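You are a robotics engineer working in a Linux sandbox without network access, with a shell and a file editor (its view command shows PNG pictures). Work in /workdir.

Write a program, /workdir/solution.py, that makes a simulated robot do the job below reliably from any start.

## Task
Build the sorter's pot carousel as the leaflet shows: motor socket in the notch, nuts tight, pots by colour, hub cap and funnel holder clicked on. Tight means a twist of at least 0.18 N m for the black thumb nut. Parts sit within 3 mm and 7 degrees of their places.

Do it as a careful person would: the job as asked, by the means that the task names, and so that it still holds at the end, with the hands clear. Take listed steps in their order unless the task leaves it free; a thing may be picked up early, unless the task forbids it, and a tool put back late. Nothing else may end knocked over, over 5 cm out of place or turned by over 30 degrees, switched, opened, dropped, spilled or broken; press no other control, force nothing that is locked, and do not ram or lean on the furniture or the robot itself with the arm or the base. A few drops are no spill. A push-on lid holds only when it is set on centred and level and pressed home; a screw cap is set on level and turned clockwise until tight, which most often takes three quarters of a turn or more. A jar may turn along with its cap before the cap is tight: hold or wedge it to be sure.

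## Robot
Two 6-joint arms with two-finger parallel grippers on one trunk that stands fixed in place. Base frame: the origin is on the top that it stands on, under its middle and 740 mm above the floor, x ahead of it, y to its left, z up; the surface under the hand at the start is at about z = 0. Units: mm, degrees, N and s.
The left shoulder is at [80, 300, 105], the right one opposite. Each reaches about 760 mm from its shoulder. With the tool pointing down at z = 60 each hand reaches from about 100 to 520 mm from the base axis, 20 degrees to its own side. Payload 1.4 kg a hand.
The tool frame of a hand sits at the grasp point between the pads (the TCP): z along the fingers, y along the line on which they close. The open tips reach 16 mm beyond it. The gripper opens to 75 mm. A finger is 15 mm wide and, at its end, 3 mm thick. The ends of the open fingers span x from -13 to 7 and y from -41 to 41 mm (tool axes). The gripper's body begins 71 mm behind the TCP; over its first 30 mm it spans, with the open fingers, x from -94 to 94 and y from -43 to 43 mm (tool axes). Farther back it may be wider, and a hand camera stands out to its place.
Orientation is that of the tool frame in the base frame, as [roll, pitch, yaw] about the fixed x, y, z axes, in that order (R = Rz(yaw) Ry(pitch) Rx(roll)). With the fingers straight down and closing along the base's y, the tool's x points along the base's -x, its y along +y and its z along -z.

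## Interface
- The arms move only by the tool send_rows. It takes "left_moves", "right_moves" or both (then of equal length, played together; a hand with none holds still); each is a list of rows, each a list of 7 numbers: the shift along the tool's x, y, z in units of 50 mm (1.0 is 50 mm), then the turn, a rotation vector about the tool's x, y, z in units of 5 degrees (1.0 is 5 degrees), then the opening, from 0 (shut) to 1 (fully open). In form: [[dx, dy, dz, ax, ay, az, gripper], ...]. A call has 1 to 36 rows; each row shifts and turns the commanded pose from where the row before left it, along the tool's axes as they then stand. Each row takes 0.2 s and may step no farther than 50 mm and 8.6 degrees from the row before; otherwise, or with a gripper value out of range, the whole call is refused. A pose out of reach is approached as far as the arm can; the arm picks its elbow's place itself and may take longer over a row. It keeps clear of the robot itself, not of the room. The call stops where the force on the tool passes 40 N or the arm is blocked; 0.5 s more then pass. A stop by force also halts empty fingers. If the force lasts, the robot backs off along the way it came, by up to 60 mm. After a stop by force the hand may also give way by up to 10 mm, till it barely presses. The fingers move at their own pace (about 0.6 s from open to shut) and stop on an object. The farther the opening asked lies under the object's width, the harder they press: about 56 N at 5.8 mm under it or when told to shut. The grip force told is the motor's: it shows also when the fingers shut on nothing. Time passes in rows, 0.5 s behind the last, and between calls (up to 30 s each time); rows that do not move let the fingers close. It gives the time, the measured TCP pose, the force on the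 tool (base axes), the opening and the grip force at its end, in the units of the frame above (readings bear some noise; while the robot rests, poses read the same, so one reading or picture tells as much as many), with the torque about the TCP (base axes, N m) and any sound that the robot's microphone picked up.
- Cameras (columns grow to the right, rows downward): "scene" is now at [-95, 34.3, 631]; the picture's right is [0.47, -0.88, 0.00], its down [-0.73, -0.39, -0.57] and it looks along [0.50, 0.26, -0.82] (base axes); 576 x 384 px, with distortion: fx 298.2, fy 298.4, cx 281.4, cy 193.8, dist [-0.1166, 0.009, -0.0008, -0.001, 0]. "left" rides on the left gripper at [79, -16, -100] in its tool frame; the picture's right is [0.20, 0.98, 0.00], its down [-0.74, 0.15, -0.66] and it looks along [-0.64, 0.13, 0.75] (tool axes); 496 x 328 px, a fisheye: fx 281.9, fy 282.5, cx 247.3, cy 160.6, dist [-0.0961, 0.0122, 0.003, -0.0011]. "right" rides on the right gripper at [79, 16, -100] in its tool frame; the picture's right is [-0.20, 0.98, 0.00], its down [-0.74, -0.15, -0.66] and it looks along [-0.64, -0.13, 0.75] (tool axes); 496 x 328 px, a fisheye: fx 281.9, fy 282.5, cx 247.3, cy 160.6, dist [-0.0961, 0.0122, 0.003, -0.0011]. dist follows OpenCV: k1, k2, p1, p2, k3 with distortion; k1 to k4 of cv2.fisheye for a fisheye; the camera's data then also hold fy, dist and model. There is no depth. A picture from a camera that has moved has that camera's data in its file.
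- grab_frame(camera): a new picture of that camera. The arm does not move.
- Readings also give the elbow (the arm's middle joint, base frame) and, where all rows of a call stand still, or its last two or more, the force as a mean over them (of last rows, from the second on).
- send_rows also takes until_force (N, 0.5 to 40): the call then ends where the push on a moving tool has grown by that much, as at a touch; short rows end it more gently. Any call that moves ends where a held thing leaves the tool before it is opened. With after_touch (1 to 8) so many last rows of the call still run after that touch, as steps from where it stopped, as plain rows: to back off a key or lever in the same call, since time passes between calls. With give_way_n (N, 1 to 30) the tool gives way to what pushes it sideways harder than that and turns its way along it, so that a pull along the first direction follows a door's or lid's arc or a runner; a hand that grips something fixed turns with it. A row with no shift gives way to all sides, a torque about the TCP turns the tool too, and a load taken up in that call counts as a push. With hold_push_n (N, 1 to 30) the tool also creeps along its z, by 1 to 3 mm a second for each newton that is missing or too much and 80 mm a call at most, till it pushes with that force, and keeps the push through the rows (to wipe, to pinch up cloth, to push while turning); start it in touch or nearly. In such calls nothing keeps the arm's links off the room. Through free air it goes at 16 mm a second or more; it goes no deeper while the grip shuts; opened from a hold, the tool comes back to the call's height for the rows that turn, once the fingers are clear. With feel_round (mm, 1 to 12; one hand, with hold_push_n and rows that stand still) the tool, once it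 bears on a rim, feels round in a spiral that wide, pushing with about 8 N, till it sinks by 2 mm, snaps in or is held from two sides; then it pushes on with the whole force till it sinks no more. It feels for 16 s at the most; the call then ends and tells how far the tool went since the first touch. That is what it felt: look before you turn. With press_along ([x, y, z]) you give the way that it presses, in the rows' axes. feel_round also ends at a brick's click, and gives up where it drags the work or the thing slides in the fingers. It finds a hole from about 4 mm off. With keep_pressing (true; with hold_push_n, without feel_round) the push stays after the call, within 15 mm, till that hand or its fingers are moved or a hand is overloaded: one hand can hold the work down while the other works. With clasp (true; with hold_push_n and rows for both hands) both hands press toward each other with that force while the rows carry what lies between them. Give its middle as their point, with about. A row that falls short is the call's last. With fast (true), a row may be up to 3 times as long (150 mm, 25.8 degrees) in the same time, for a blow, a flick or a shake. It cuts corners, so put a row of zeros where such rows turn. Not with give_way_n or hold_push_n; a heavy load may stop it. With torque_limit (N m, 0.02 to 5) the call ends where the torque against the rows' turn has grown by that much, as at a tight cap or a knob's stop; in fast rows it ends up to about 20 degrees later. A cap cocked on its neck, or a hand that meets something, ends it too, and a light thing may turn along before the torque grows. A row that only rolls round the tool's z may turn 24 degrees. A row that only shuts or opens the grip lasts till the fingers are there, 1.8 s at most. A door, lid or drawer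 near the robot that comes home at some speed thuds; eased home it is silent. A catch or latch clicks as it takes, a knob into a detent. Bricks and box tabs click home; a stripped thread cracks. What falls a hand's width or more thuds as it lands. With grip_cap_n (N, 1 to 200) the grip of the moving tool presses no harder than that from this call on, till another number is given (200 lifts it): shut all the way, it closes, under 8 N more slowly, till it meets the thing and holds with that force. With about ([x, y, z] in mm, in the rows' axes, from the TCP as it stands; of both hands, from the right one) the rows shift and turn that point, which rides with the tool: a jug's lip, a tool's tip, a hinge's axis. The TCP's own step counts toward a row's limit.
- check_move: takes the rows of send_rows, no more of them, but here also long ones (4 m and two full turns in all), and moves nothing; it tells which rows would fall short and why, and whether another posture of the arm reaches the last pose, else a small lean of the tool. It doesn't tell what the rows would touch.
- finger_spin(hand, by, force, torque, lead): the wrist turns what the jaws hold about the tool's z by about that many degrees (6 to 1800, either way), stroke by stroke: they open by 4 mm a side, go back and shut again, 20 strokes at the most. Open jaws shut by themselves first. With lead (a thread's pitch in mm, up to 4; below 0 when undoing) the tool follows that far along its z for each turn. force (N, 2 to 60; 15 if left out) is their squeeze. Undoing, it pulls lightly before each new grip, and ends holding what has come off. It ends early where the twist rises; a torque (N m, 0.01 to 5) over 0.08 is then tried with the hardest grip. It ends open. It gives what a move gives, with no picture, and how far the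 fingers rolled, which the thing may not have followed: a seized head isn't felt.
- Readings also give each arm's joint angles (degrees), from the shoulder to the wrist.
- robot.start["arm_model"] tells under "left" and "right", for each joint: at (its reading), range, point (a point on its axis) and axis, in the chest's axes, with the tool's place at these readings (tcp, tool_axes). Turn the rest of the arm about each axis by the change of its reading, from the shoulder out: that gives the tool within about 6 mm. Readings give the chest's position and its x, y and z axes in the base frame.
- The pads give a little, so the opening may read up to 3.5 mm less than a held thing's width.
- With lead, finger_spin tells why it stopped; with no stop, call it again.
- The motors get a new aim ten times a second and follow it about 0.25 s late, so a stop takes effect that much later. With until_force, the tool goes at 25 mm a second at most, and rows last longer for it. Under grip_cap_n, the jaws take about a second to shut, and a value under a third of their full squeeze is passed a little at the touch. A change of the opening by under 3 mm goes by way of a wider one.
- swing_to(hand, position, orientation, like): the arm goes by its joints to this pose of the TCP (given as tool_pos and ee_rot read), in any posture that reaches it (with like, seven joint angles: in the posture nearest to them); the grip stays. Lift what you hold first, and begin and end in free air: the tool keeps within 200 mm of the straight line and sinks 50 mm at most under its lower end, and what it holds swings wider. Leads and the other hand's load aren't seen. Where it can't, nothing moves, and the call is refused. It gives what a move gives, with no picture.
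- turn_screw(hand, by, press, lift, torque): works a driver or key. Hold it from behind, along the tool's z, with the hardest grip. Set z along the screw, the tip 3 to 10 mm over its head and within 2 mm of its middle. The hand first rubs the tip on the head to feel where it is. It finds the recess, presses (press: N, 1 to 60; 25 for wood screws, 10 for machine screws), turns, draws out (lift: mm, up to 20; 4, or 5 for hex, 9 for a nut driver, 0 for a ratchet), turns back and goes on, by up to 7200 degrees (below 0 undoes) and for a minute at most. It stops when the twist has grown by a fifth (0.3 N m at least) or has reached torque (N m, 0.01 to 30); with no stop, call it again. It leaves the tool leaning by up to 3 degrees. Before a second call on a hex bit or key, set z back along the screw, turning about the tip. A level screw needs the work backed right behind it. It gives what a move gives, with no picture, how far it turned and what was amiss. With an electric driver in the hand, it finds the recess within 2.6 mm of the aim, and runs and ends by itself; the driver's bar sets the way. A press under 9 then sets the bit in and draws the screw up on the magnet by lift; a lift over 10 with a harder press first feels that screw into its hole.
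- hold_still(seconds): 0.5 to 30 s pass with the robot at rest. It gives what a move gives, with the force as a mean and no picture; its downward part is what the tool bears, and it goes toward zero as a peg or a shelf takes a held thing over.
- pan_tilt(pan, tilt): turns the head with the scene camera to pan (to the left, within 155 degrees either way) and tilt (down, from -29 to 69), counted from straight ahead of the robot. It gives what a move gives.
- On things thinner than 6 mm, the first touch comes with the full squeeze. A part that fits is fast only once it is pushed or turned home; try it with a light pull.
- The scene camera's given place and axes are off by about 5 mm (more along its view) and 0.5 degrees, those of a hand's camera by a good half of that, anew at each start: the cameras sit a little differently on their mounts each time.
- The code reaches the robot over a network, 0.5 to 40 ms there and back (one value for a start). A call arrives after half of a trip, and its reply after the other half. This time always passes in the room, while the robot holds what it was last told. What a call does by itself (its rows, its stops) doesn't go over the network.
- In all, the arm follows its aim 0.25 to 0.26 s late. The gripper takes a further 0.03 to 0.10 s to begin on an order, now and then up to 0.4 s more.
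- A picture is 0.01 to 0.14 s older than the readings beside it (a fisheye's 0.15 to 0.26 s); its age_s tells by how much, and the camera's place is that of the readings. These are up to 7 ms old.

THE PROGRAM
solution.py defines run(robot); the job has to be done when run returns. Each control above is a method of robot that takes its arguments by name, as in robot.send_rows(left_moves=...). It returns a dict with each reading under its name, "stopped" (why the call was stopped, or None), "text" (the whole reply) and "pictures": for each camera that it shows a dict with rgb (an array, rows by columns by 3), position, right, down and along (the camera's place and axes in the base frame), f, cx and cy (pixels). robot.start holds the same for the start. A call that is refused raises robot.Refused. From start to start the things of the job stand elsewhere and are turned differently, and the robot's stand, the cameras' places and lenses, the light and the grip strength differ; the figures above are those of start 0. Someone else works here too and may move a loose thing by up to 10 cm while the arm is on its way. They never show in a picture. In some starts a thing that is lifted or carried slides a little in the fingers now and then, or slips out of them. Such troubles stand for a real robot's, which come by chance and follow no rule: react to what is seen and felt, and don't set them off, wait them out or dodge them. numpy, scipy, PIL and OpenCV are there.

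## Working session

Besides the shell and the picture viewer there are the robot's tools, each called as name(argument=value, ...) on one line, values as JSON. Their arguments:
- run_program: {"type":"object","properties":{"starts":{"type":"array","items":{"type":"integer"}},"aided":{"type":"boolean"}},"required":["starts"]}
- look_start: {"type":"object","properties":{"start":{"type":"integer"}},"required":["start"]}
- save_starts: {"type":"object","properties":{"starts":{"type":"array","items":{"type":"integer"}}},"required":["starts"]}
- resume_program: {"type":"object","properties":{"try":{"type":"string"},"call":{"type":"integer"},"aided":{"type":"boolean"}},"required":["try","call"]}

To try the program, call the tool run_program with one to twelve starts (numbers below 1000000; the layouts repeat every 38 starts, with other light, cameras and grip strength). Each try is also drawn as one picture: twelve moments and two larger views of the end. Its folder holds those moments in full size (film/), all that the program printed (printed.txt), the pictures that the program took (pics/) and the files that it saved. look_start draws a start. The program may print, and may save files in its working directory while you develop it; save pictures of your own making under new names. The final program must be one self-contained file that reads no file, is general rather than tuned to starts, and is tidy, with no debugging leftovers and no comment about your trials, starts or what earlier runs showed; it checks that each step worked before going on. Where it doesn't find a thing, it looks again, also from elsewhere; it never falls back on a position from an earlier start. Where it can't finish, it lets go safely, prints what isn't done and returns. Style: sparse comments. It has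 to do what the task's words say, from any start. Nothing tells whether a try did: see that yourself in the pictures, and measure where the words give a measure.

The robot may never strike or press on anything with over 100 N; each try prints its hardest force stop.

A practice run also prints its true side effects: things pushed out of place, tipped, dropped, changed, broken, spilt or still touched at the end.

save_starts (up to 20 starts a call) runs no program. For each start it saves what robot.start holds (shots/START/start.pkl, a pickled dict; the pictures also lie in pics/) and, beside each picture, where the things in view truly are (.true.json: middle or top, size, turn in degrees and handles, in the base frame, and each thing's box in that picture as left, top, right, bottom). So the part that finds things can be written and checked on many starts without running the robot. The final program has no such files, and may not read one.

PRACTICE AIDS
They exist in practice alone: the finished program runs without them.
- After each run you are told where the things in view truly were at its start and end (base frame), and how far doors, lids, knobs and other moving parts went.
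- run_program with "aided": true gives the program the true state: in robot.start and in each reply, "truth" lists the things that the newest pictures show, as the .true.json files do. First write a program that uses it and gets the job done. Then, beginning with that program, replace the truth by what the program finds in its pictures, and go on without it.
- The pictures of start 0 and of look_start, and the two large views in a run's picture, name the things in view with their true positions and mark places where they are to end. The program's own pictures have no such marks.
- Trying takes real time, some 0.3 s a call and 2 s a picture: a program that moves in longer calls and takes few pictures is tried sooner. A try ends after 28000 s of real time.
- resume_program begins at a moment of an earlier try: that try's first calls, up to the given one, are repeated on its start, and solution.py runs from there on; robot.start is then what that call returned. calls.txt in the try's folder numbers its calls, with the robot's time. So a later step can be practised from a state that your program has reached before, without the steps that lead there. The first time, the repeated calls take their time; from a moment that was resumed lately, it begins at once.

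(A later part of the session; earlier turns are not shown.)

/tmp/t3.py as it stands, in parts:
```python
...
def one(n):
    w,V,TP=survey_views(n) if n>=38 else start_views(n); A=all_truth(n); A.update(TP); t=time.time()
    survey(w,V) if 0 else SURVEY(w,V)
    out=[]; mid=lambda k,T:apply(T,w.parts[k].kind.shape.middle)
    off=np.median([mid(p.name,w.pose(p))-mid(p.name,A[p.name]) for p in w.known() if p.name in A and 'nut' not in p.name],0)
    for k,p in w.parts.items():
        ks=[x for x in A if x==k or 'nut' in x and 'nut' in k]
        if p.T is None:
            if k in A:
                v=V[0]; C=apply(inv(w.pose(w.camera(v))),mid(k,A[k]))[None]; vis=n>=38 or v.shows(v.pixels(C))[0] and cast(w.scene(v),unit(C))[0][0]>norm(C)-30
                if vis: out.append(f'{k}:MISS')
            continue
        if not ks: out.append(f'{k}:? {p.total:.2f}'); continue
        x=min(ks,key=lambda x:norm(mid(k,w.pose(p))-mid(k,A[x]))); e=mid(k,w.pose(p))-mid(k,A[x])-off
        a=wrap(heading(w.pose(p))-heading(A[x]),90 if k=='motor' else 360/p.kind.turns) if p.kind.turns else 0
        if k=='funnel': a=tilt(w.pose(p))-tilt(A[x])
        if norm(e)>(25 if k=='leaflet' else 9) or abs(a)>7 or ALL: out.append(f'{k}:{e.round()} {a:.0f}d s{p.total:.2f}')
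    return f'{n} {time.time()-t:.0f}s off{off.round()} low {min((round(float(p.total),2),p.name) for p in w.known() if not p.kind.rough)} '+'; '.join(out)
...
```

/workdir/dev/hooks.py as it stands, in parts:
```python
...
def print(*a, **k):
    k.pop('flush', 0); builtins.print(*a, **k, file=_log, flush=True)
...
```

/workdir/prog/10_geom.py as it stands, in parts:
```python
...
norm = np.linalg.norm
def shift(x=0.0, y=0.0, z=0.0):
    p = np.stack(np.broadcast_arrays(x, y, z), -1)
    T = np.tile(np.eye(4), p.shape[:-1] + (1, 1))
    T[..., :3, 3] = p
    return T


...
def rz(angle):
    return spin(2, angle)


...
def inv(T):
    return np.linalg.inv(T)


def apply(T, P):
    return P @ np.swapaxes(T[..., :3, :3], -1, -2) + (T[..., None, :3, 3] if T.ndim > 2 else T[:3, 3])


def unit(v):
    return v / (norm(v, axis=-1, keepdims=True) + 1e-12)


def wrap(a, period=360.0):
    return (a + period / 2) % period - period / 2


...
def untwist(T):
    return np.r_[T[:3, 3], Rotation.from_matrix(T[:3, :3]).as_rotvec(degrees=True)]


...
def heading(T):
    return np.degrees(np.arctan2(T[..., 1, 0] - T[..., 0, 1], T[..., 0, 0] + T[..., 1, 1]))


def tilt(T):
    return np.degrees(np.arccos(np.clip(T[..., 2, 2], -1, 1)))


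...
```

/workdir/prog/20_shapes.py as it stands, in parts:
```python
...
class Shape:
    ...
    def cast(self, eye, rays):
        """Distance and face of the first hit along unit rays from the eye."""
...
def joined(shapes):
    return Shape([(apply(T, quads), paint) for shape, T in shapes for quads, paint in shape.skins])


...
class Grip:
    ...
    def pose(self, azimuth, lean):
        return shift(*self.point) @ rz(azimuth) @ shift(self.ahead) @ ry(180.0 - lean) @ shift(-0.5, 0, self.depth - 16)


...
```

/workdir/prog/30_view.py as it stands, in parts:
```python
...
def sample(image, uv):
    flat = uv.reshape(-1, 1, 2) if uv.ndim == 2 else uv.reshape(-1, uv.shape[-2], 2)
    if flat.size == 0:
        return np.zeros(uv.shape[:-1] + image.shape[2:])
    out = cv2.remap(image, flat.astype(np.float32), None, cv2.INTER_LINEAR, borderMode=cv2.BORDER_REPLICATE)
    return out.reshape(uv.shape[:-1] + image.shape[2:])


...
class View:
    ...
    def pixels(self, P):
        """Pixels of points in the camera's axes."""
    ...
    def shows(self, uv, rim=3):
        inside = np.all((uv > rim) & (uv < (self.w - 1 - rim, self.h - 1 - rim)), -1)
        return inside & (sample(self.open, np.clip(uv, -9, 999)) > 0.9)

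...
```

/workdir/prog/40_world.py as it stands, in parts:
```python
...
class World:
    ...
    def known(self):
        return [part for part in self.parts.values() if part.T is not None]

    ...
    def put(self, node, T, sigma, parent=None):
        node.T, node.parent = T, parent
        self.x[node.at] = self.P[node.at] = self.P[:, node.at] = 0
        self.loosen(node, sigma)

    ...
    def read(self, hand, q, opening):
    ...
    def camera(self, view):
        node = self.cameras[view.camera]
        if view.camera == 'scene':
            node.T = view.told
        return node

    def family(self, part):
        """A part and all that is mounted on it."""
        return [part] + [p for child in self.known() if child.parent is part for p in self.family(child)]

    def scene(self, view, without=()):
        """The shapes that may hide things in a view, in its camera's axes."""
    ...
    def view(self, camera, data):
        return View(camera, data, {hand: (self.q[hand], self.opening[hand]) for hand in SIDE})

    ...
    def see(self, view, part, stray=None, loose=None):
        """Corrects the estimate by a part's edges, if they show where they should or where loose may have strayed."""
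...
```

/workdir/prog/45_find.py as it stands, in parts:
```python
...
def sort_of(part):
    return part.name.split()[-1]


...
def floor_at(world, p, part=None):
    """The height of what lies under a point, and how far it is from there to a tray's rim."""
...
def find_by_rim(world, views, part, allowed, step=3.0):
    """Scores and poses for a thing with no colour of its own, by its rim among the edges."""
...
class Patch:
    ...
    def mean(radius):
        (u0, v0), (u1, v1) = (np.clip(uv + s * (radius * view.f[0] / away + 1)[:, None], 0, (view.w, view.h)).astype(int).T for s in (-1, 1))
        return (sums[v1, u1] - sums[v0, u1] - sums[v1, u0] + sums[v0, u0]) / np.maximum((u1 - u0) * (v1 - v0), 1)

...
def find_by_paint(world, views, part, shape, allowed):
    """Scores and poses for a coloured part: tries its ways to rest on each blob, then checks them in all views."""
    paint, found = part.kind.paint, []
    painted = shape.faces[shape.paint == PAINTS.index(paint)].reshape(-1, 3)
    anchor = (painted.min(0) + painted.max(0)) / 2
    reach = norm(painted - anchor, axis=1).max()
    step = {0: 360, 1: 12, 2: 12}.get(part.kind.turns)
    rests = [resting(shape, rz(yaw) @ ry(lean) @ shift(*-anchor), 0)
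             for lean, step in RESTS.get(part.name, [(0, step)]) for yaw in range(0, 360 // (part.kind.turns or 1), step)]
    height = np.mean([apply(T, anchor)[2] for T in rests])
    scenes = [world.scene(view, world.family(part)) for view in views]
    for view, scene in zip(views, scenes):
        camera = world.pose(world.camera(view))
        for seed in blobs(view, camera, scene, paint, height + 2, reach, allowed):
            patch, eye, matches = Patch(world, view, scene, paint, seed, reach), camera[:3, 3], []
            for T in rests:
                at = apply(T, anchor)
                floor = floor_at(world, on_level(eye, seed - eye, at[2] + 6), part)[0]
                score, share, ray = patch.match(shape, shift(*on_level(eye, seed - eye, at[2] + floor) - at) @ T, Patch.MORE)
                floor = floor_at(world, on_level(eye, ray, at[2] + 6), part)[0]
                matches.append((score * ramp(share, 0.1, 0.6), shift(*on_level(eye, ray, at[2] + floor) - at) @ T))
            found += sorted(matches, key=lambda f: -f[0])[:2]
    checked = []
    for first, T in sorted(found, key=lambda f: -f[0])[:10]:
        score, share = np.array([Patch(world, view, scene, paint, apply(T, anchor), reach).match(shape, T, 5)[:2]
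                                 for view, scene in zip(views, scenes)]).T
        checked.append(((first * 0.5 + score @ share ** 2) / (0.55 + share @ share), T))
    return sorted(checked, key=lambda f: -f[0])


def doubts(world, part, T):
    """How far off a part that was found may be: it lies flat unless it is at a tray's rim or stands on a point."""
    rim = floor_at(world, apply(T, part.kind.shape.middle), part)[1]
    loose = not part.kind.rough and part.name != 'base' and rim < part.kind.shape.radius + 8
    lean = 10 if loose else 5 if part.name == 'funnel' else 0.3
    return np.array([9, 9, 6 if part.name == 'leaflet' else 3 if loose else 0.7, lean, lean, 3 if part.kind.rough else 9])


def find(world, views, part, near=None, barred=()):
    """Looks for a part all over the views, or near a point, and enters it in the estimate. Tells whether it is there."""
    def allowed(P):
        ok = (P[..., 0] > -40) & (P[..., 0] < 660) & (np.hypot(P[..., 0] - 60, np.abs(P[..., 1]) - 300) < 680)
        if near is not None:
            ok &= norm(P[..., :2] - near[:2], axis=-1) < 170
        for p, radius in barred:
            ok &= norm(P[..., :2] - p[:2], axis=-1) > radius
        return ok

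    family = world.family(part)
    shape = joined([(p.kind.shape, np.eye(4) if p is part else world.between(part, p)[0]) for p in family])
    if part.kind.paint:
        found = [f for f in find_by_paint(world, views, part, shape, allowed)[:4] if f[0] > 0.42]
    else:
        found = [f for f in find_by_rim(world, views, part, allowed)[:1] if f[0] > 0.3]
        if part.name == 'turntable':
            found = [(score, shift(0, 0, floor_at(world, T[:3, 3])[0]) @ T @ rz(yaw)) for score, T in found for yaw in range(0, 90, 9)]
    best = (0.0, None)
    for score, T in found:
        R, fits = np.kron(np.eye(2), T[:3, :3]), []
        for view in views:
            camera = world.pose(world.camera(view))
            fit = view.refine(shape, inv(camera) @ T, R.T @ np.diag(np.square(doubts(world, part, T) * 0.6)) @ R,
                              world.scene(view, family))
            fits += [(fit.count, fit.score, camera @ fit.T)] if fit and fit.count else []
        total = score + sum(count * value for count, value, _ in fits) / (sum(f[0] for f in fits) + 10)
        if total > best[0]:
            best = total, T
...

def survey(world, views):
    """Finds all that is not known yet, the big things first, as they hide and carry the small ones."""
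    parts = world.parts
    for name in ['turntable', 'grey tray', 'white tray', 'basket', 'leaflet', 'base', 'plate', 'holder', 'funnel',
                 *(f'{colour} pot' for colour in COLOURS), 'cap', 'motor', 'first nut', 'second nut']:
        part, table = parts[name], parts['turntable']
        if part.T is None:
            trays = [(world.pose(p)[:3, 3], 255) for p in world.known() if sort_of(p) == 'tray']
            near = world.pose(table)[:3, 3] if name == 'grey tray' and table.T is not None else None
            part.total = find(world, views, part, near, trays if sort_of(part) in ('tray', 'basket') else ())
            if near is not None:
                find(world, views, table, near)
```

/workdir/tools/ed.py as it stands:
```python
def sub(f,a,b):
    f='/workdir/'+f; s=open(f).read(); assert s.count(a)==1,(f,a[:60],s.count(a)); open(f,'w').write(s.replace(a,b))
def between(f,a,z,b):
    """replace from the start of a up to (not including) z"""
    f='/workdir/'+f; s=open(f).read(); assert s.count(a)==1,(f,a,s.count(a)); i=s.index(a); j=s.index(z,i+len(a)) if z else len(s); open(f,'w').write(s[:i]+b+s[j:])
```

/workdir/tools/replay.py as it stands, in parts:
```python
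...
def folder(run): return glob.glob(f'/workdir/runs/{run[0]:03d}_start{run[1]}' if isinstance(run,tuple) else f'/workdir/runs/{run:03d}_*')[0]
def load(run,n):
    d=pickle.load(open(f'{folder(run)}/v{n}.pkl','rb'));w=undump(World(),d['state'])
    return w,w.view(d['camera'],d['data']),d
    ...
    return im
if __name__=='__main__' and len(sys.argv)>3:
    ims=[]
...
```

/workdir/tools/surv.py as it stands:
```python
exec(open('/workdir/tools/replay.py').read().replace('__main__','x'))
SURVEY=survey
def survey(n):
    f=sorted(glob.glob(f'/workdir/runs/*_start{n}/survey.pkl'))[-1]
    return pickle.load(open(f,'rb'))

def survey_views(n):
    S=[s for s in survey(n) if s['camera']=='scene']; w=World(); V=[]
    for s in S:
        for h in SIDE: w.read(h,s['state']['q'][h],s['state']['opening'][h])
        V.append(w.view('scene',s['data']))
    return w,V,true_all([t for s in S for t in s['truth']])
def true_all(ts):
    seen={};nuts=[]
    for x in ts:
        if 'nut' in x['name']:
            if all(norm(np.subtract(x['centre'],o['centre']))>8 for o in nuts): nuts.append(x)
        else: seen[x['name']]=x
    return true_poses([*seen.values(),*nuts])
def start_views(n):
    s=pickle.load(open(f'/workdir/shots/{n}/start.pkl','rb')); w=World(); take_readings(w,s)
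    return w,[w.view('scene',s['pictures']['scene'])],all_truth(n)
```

```bash
cd /workdir && export OMP_NUM_THREADS=1 OPENBLAS_NUM_THREADS=1 && python3 - <<'E'
exec(open('tools/ed.py').read())
between('prog/45_find.py',"    family = world.family(part)\n    shape = joined","    best = (0.0, None)","""    family = world.family(part)
    shape = joined([(p.kind.shape, np.eye(4) if p is part else world.between(part, p)[0]) for p in family])
    if part.kind.paint:
        found = distinct([f for f in find_by_paint(world, views, part, shape, allowed) if f[0] > 0.5])[:5]
    else:
        found = [f for f in find_by_rim(world, views, part, allowed)[:1] if f[0] > 0.3]
    if part.name == 'turntable':
        found = [(score + 0.25, shift(0, 0, floor_at(world, T[:3, 3])[0]) @ T) for score, T in found]
    if part.name in ('turntable', 'motor'):
        found = [(score, T @ rz(yaw)) for score, T in found[:2] for yaw in range(0, 90, 10)]
""")
sub('prog/45_find.py',"def doubts(world","""def distinct(found):
    kept = []
    for score, T in found:
        if all(norm(untwist(inv(other) @ T)) > 11 for _, other in kept):
            kept.append((score, T))
    return kept


def doubts(world""")
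sub('prog/45_find.py',"            found += sorted(matches, key=lambda f: -f[0])[:2]\n    checked = []\n    for first, T in sorted(found, key=lambda f: -f[0])[:10]:","            found += sorted(matches, key=lambda f: -f[0])[:5]\n    checked = []\n    for first, T in distinct(sorted(found, key=lambda f: -f[0])[:60])[:12]:")
between('prog/45_find.py',"def survey(world, views):",None,'''def survey(world, views, names):
    """Finds things in the given order: the big ones come first, as they hide and carry the small ones."""
    for name in names:
        part, plate = world.parts[name], world.parts['plate']
        trays = [(world.pose(p)[:3, 3], 255) for p in world.known() if sort_of(p) == 'tray' and p is not part]
        near = world.pose(plate)[:3, 3] if name == 'white tray' and plate.T is not None else None
        part.total = find(world, views, part, near, trays if sort_of(part) in ('tray', 'basket') else ())


def label_sides(world, view, motor):
    """For the motor's four sides: how much brighter the middle is than the dark band, if the side shows."""
    T = world.between(world.camera(view), motor)[0]
    x, z = (a.ravel() for a in np.meshgrid(np.arange(-12, 13, 2.0), np.arange(14, 27, 1.5)))
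    sides = []
    for k in range(4):
        C = apply(T @ rz(90 * k), np.vstack([np.c_[x, -21.3 + 0 * x, z], np.c_[x, -21.3 + 0 * x, 35 + 0 * z]]))
        facing = (T @ rz(90 * k))[:3, 1] @ unit(C[0])
        clear = view.shows(view.pixels(C)) & (cast(world.scene(view), unit(C))[0] > norm(C, axis=1) - 3)
        light = sample(view.img, view.pixels(C)).max(1)
        size = facing * view.f[0] / norm(C[0]) * 16
        sides.append((np.median(light[:len(x)]), np.median(light[len(x):]), facing, size) if facing > 0.1 and clear.mean() > 0.7 else None)
    return sides
''')
E
sed -i "s/survey(w,V) if 0 else SURVEY(w,V)/SURVEY(w,V,['plate','white tray','grey tray','basket','leaflet','plate','turntable','base','holder','funnel','blue pot','green pot','yellow pot','red pot','cap','motor','first nut','second nut'])/" /tmp/t3.py
cat > /tmp/t7.py <<'E'
exec(open('tools/replay.py').read().replace('__main__','x'))
for s in (47,55,62,71):
    for f in sorted(glob.glob(folder((24,s))+'/v*.pkl'),key=lambda f:int(f.split('/v')[-1][:-4]))[2:]:
        n=int(f.split('/v')[-1][:-4]); out=[]
        for k in ('motor','funnel','holder','first nut'):
            w,v,d=load((24,s),n); p=w.parts[k]; T0=w.pose(p); mid=p.kind.shape.middle
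            for o in w.known():
                if o is not p and not o.kind.rough: w.see(v,o)
            C=apply(w.between(w.camera(v),p)[0],mid)[None]
            if not v.shows(v.pixels(C),15)[0] or norm(C)>330 or cast(w.scene(v,[p]),unit(C))[0][0]<norm(C)-25: continue
            t=time.time(); tot=find(w,[v],p,apply(T0,mid)+(40,30,0)); T=w.pose(p)
            out.append(f'{k} {tot:.2f} {norm(apply(T,mid)-apply(T0,mid)):.0f}mm '+(f'{tilt(T):.0f}/{np.degrees(np.arctan2(T[1,2],T[0,2])):.0f}' if k=='funnel' else f'{wrap(heading(T)-heading(T0),90 if k=="motor" else 360):.0f}d' if p.kind.turns else ''))
            if k=='motor':
                w.put(p,T@rz(-90*np.round(wrap(heading(T)-heading(T0))/90)),np.ones(6)); out.append(str([None if x is None else np.round(x,2).tolist() for x in label_sides(w,v,p)]).replace('None','-'))
        print(s,n,' | '.join(out))
E
python3 /tmp/t7.py
```

```text
47 10 motor 1.66 4mm -0d | [-, -, [0.27, 0.78, 0.21, 4.75], -] | first nut 1.63 2mm 
47 13 motor 1.58 5mm 0d | [[0.38, 0.52, 0.49, 9.68], -, -, -]
47 15 motor 1.55 5mm 0d | [[0.38, 0.55, 0.35, 6.71], [0.06, 0.43, 0.31, 6.09], -, -] | holder 1.86 1mm 0d
47 18 funnel 1.79 2mm 74/12
47 21 funnel 1.58 1mm 73/12
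47 23 funnel 1.71 2mm 74/13
47 26 funnel 1.69 2mm 74/13 | holder 1.87 1mm -0d
47 28 motor 1.62 5mm 0d | [[0.51, 0.79, 0.36, 4.62], [0.03, 0.68, 0.5, 6.74], -, -]
47 30 motor 1.58 5mm 2d | [[0.34, 0.59, 0.68, 13.62], [0.24, 0.64, 0.16, 3.22], -, -] | holder 1.59 1mm 0d | first nut 1.45 4mm 
55 10 funnel 1.81 2mm 6/-147 | holder 1.84 1mm 0d
55 12 motor 1.67 0mm -0d | [-, -, -, -] | holder 1.82 1mm -1d | first nut 1.74 2mm 
55 14 motor 1.71 1mm -0d | [-, -, [0.22, 0.8, 0.27, 5.14], -] | first nut 1.80 3mm 
55 16 motor 1.63 0mm 0d | [-, -, -, [0.1, 0.49, 0.26, 4.98]]
55 19 funnel 1.84 3mm 8/-159 | first nut 1.71 2mm 
55 21 funnel 1.78 5mm 8/-159 | holder 1.86 3mm 0d
55 23 funnel 1.69 5mm 8/-160 | holder 1.85 1mm -0d
55 25 motor 1.53 1mm -0d | [[0.53, 0.8, 0.41, 6.19], -, -, [0.07, 0.82, 0.57, 8.4]] | funnel 1.57 3mm 4/175 | holder 1.81 1mm -0d | first nut 1.59 1mm 
55 27 motor 1.65 0mm -1d | [-, -, -, [0.06, 0.77, 0.52, 7.76]]
55 29 first nut 1.72 0mm 
62 10 motor 1.68 7mm -0d | [-, [0.13, 0.74, 0.36, 8.11], -, -]
62 12 motor 1.71 5mm 0d | [-, -, -, [0.55, 0.82, 0.1, 1.86]] | first nut 1.73 1mm 
62 14 motor 1.70 7mm 0d | [[0.52, 0.75, 0.28, 5.38], -, -, -]
62 16 motor 1.58 5mm 0d | [-, [0.08, 0.46, 0.31, 5.83], -, -] | first nut 1.82 0mm 
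62 18 funnel 1.59 2mm 178/-174
62 20 funnel 1.66 2mm 178/177
62 23 funnel 1.70 2mm 178/-123 | holder 1.84 2mm 1d
62 25 motor 1.70 8mm -0d | [[0.58, 0.78, 0.27, 3.56], [0.08, 0.76, 0.51, 7.17], -, -]
62 27 motor 1.61 6mm 1d | [[0.39, 0.51, 0.41, 9.84], [0.17, 0.77, 0.27, 6.84], -, -] | first nut 1.83 0mm 
71 10 funnel 1.80 0mm 3/-28 | holder 1.78 1mm 0d | first nut 1.79 1mm 
71 12 motor 1.51 1mm 2d | [-, -, [0.21, 0.54, 0.26, 4.95], -] | first nut 1.83 1mm 
71 15 motor 1.54 1mm 0d | [-, -, -, [0.17, 0.47, 0.29, 5.36]] | first nut 1.84 1mm 
71 18 funnel 1.77 1mm 1/-57
71 20 funnel 1.70 1mm 2/5 | holder 1.81 1mm 0d
71 22 funnel 1.57 1mm 2/75 | holder 1.83 1mm 0d
71 24 funnel 1.66 1mm 2/52 | first nut 1.40 99mm 
71 26 
71 28 motor 1.65 5mm 0d | [[0.55, 0.74, 0.29, 7.13], -, -, -] | holder 1.72 3mm -0d | first nut 1.66 1mm 
```

```bash
cd /workdir; cp /tmp/t3.py tools/t_survey.py; cp /tmp/t7.py tools/t_hand.py; ls runs | tr '\n' ' '; for r in 014 015 016; do grep -hE "gate|down|press|end|released|started|tight|stroke|leg|snap|CK" runs/${r}_*/printed.txt | cut -c1-130 | head -60; echo; done
```

```text
002_start1 004_start0 005_start7 006_start7 007_start9 008_start9 009_start7 010_start20 011_start27 012_start27 013_start33 014_start33 015_start33 016_start33 017_start38 017_start41 017_start45 017_start47 017_start52 017_start55 017_start58 017_start62 018_start38 018_start39 018_start40 018_start43 019_start38 019_start39 019_start40 019_start43 020_start38 020_start39 020_start43 020_start44 021_start38 021_start39 021_start43 022_start38 022_start39 022_start43 023_start38 023_start39 023_start40 023_start43 024_start47 024_start55 024_start62 024_start71    STOP 397 send_rows stopped in row 2 (left hand): the held thing left the tool; the commanded pose is now the measured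 one
   TEXT 397 send_rows stopped in row 2 (left hand): the held thing left the tool; the commanded pose is now the measured one
   STOP 409 send_rows stopped in row 2 (left hand): the held thing left the tool; the commanded pose is now the measured one
   TEXT 409 send_rows stopped in row 2 (left hand): the held thing left the tool; the commanded pose is now the measured one
   STOP 427 send_rows stopped in row 2 (left hand): the held thing left the tool; the commanded pose is now the measured one
   TEXT 427 send_rows stopped in row 2 (left hand): the held thing left the tool; the commanded pose is now the measured one
   STOP 448 send_rows stopped in row 2 (left hand): the held thing left the tool; the commanded pose is now the measured one
   TEXT 448 send_rows stopped in row 2 (left hand): the held thing left the tool; the commanded pose is now the measured one
   STOP 468 send_rows stopped in row 2 (left hand): the held thing left the tool; the commanded pose is now the measured one
   TEXT 468 send_rows stopped in row 2 (left hand): the held thing left the tool; the commanded pose is now the measured one
   STOP 489 send_rows stopped in row 2 (left hand): the held thing left the tool; the commanded pose is now the measured one
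   TEXT 489 send_rows stopped in row 2 (left hand): the held thing left the tool; the commanded pose is now the measured one
   STOP 506 send_rows stopped in row 2 (left hand): the held thing left the tool; the commanded pose is now the measured one
   TEXT 506 send_rows stopped in row 2 (left hand): the held thing left the tool; the commanded pose is now the measured one

CK 80 first nut  t=0 cpu=0
[80] leg first nut left 1.37 False
[97] gate 6.5 [0 0] [ 0.61  0.15  5.78 -0.07  0.1  -0.02]
[99] started 4 [  0.03  -0.55   4.79  -0.43   0.17 -85.25]
[102] released True [-0.02 -0.28 -0.03  0.01  0.04 -0.01]
CK 102 tighten  t=0 cpu=3
[102] stroke left 37.5 37.5
   STOP 470 send_rows stopped in row 4 (left hand): the torque grew by the amount asked; the commanded pose is now the measured on
   TEXT 470 send_rows stopped in row 4 (left hand): the torque grew by the amount asked; the commanded pose is now the measured on
   STOP 476 send_rows stopped in row 3 (left hand): the torque grew by the amount asked; the commanded pose is now the measured on
   TEXT 476 send_rows stopped in row 3 (left hand): the torque grew by the amount asked; the commanded pose is now the measured on
[480] tight [-0.05 -0.02 -0.25  0.   -0.01  0.  ]
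CK 480 second nut  t=0 cpu=17
[480] leg second nut left 0.57 False
[499] gate 6.5 [0 0] [-0.76 -0.47  4.84  0.28  0.3  -0.03]
[501] started 8 [ -1.11  -0.07   5.08   0.06   0.01 -35.28]
[504] released True [-0.64 -0.06  0.01 -0.01 -0.06  0.03]
CK 504 tighten  t=0 cpu=19
[504] stroke left 90.0 90.0
   STOP 638 send_rows stopped in row 11 (left hand): the torque grew by the amount asked; the commanded pose is now the measured o
   TEXT 638 send_rows stopped in row 11 (left hand): the torque grew by the amount asked; the commanded pose is now the measured o
   STOP 644 send_rows stopped in row 3 (left hand): the torque grew by the amount asked; the commanded pose is now the measured on
   TEXT 644 send_rows stopped in row 3 (left hand): the torque grew by the amount asked; the commanded pose is now the measured on
[648] tight [-0.07 -0.02 -0.04 -0.   -0.02  0.  ]
CK 648 turntable  t=0 cpu=25
[648] leg turntable left 0.08 False
[667] gate 20 [0 0] [ 0.24  0.12 18.05 -0.18 -0.31  0.29]
[668] down [-0.25  0.35  1.02 -0.09 -0.17  0.17]
[669] press 5 [-0.14  0.39  0.11  0.04 -0.11  0.2 ] [-0.03  0.16 -0.2   0.12 -0.09  0.17]
[671] end [ 0.74 -0.12  0.2  -0.06 -0.22  0.17]
[674] released True [-0.35 -0.04  0.04  0.01 -0.08  0.14]
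CK 674 cap  t=0 cpu=27
[674] leg cap left 0.04 False
[690] gate 9 [0 0] [-3.66 -0.32  5.45 -0.53  0.02 -1.07]
[691] down [-1.95  0.72  4.95  0.58  0.22  0.09]
[692] press 6 [-2.66  1.29  3.63  0.62  0.42  0.09] [-0.24 -0.28 -0.63  0.27  0.36 -0.14]
[693] press 12 [-3.06  1.07  2.45  0.53  0.48  0.13] [-0.28 -0.26 -0.39  0.08  0.42 -0.14]
[694] press 18 [-3.45  1.28  1.66  0.5   0.6  -0.01] [-0.25 -0.17 -0.33 -0.04  0.55 -0.24]
[695] press 24 [-3.58  1.16  0.68  0.43  0.65 -0.01] [-0.24 -0.14 -0.15 -0.19  0.6  -0.23]
[696] press 30 [-3.54  0.04 -2.04 -0.17  0.62 -0.03] [-0.23  0.19  0.15 -0.23  0.63 -0.23]
[697] press 36 [-3.94  0.17 -4.58 -0.56  0.64  0.  ] [-0.27  0.6   0.3  -0.39  0.7  -0.23]
[699] end [-2.9   0.72  4.32  0.64  0.16  0.14]
[702] released False [ 0.  0.  0.  0. -0.  0.]
CK 702 blue pot  t=0 cpu=29
[702] leg blue pot left 0.1 False
CK 706 end  t=0 cpu=30

CK 674 cap  t=0 cpu=1
[674] leg cap left 0.03 False
[692] gate 9 [0 0] [ 0.3   0.08  7.69 -0.24 -0.43  0.05]
[695] gate 9 [0 0] [-0.4  -0.29  6.56 -0.22 -0.45 -0.05]
[696] down [-0.17 -0.06  0.48  0.09 -0.27 -0.05]
[697] press 6 [ 0.21  0.28 -0.62  0.03 -0.33 -0.15] [-0.06  0.22 -0.09  0.09 -0.26 -0.2 ]
   TEXT 698 send_rows heard: snap
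[698] press 12 [ 0.24  0.54 -2.41  0.05 -0.45 -0.13] [-0.08  0.32  0.2  -0.22 -0.35 -0.21]
[699] press 18 [ 0.29  0.84 -3.11  0.03 -0.49 -0.06] [-0.05  0.4   0.28 -0.34 -0.37 -0.1 ]
[700] press 24 [ 0.5   0.57 -4.25 -0.01 -0.64 -0.11] [-0.1   0.45  0.5  -0.48 -0.45 -0.21]
[701] press 30 [ 0.43  0.61 -5.07 -0.04 -0.67 -0.11] [-0.1   0.51  0.62 -0.62 -0.46 -0.21]
[702] press 36 [ 1.33 -0.05 -9.28 -0.6  -1.3  -0.12] [-0.08  1.11  1.   -0.74 -0.47 -0.2 ]
[704] end [ 0.68  0.08 -1.73  0.09 -0.46 -0.15]
[707] released True [ 0.6  -0.31 -0.14  0.05  0.12 -0.02]
CK 707 blue pot  t=0 cpu=4
[707] leg blue pot left 0.1 False
[726] gate 7.2 [0 0] [ 0.6  -0.79  4.88 -0.42 -0.35 -0.12]
[727] down [ 0.24  0.03  1.87  0.03  0.05 -0.1 ]
[728] press 5 [ 0.31  0.53  0.64  0.08  0.   -0.13] [ 0.08 -0.   -0.16  0.09 -0.04 -0.04]
[730] end [ 0.49 -0.48  1.57  0.06 -0.16 -0.19]
[733] released True [ 0.26 -0.38  1.14  0.61  0.29  0.92]
CK 733 green pot  t=0 cpu=6
[733] leg green pot left 0.3 False
CK 738 end  t=0 cpu=7
```

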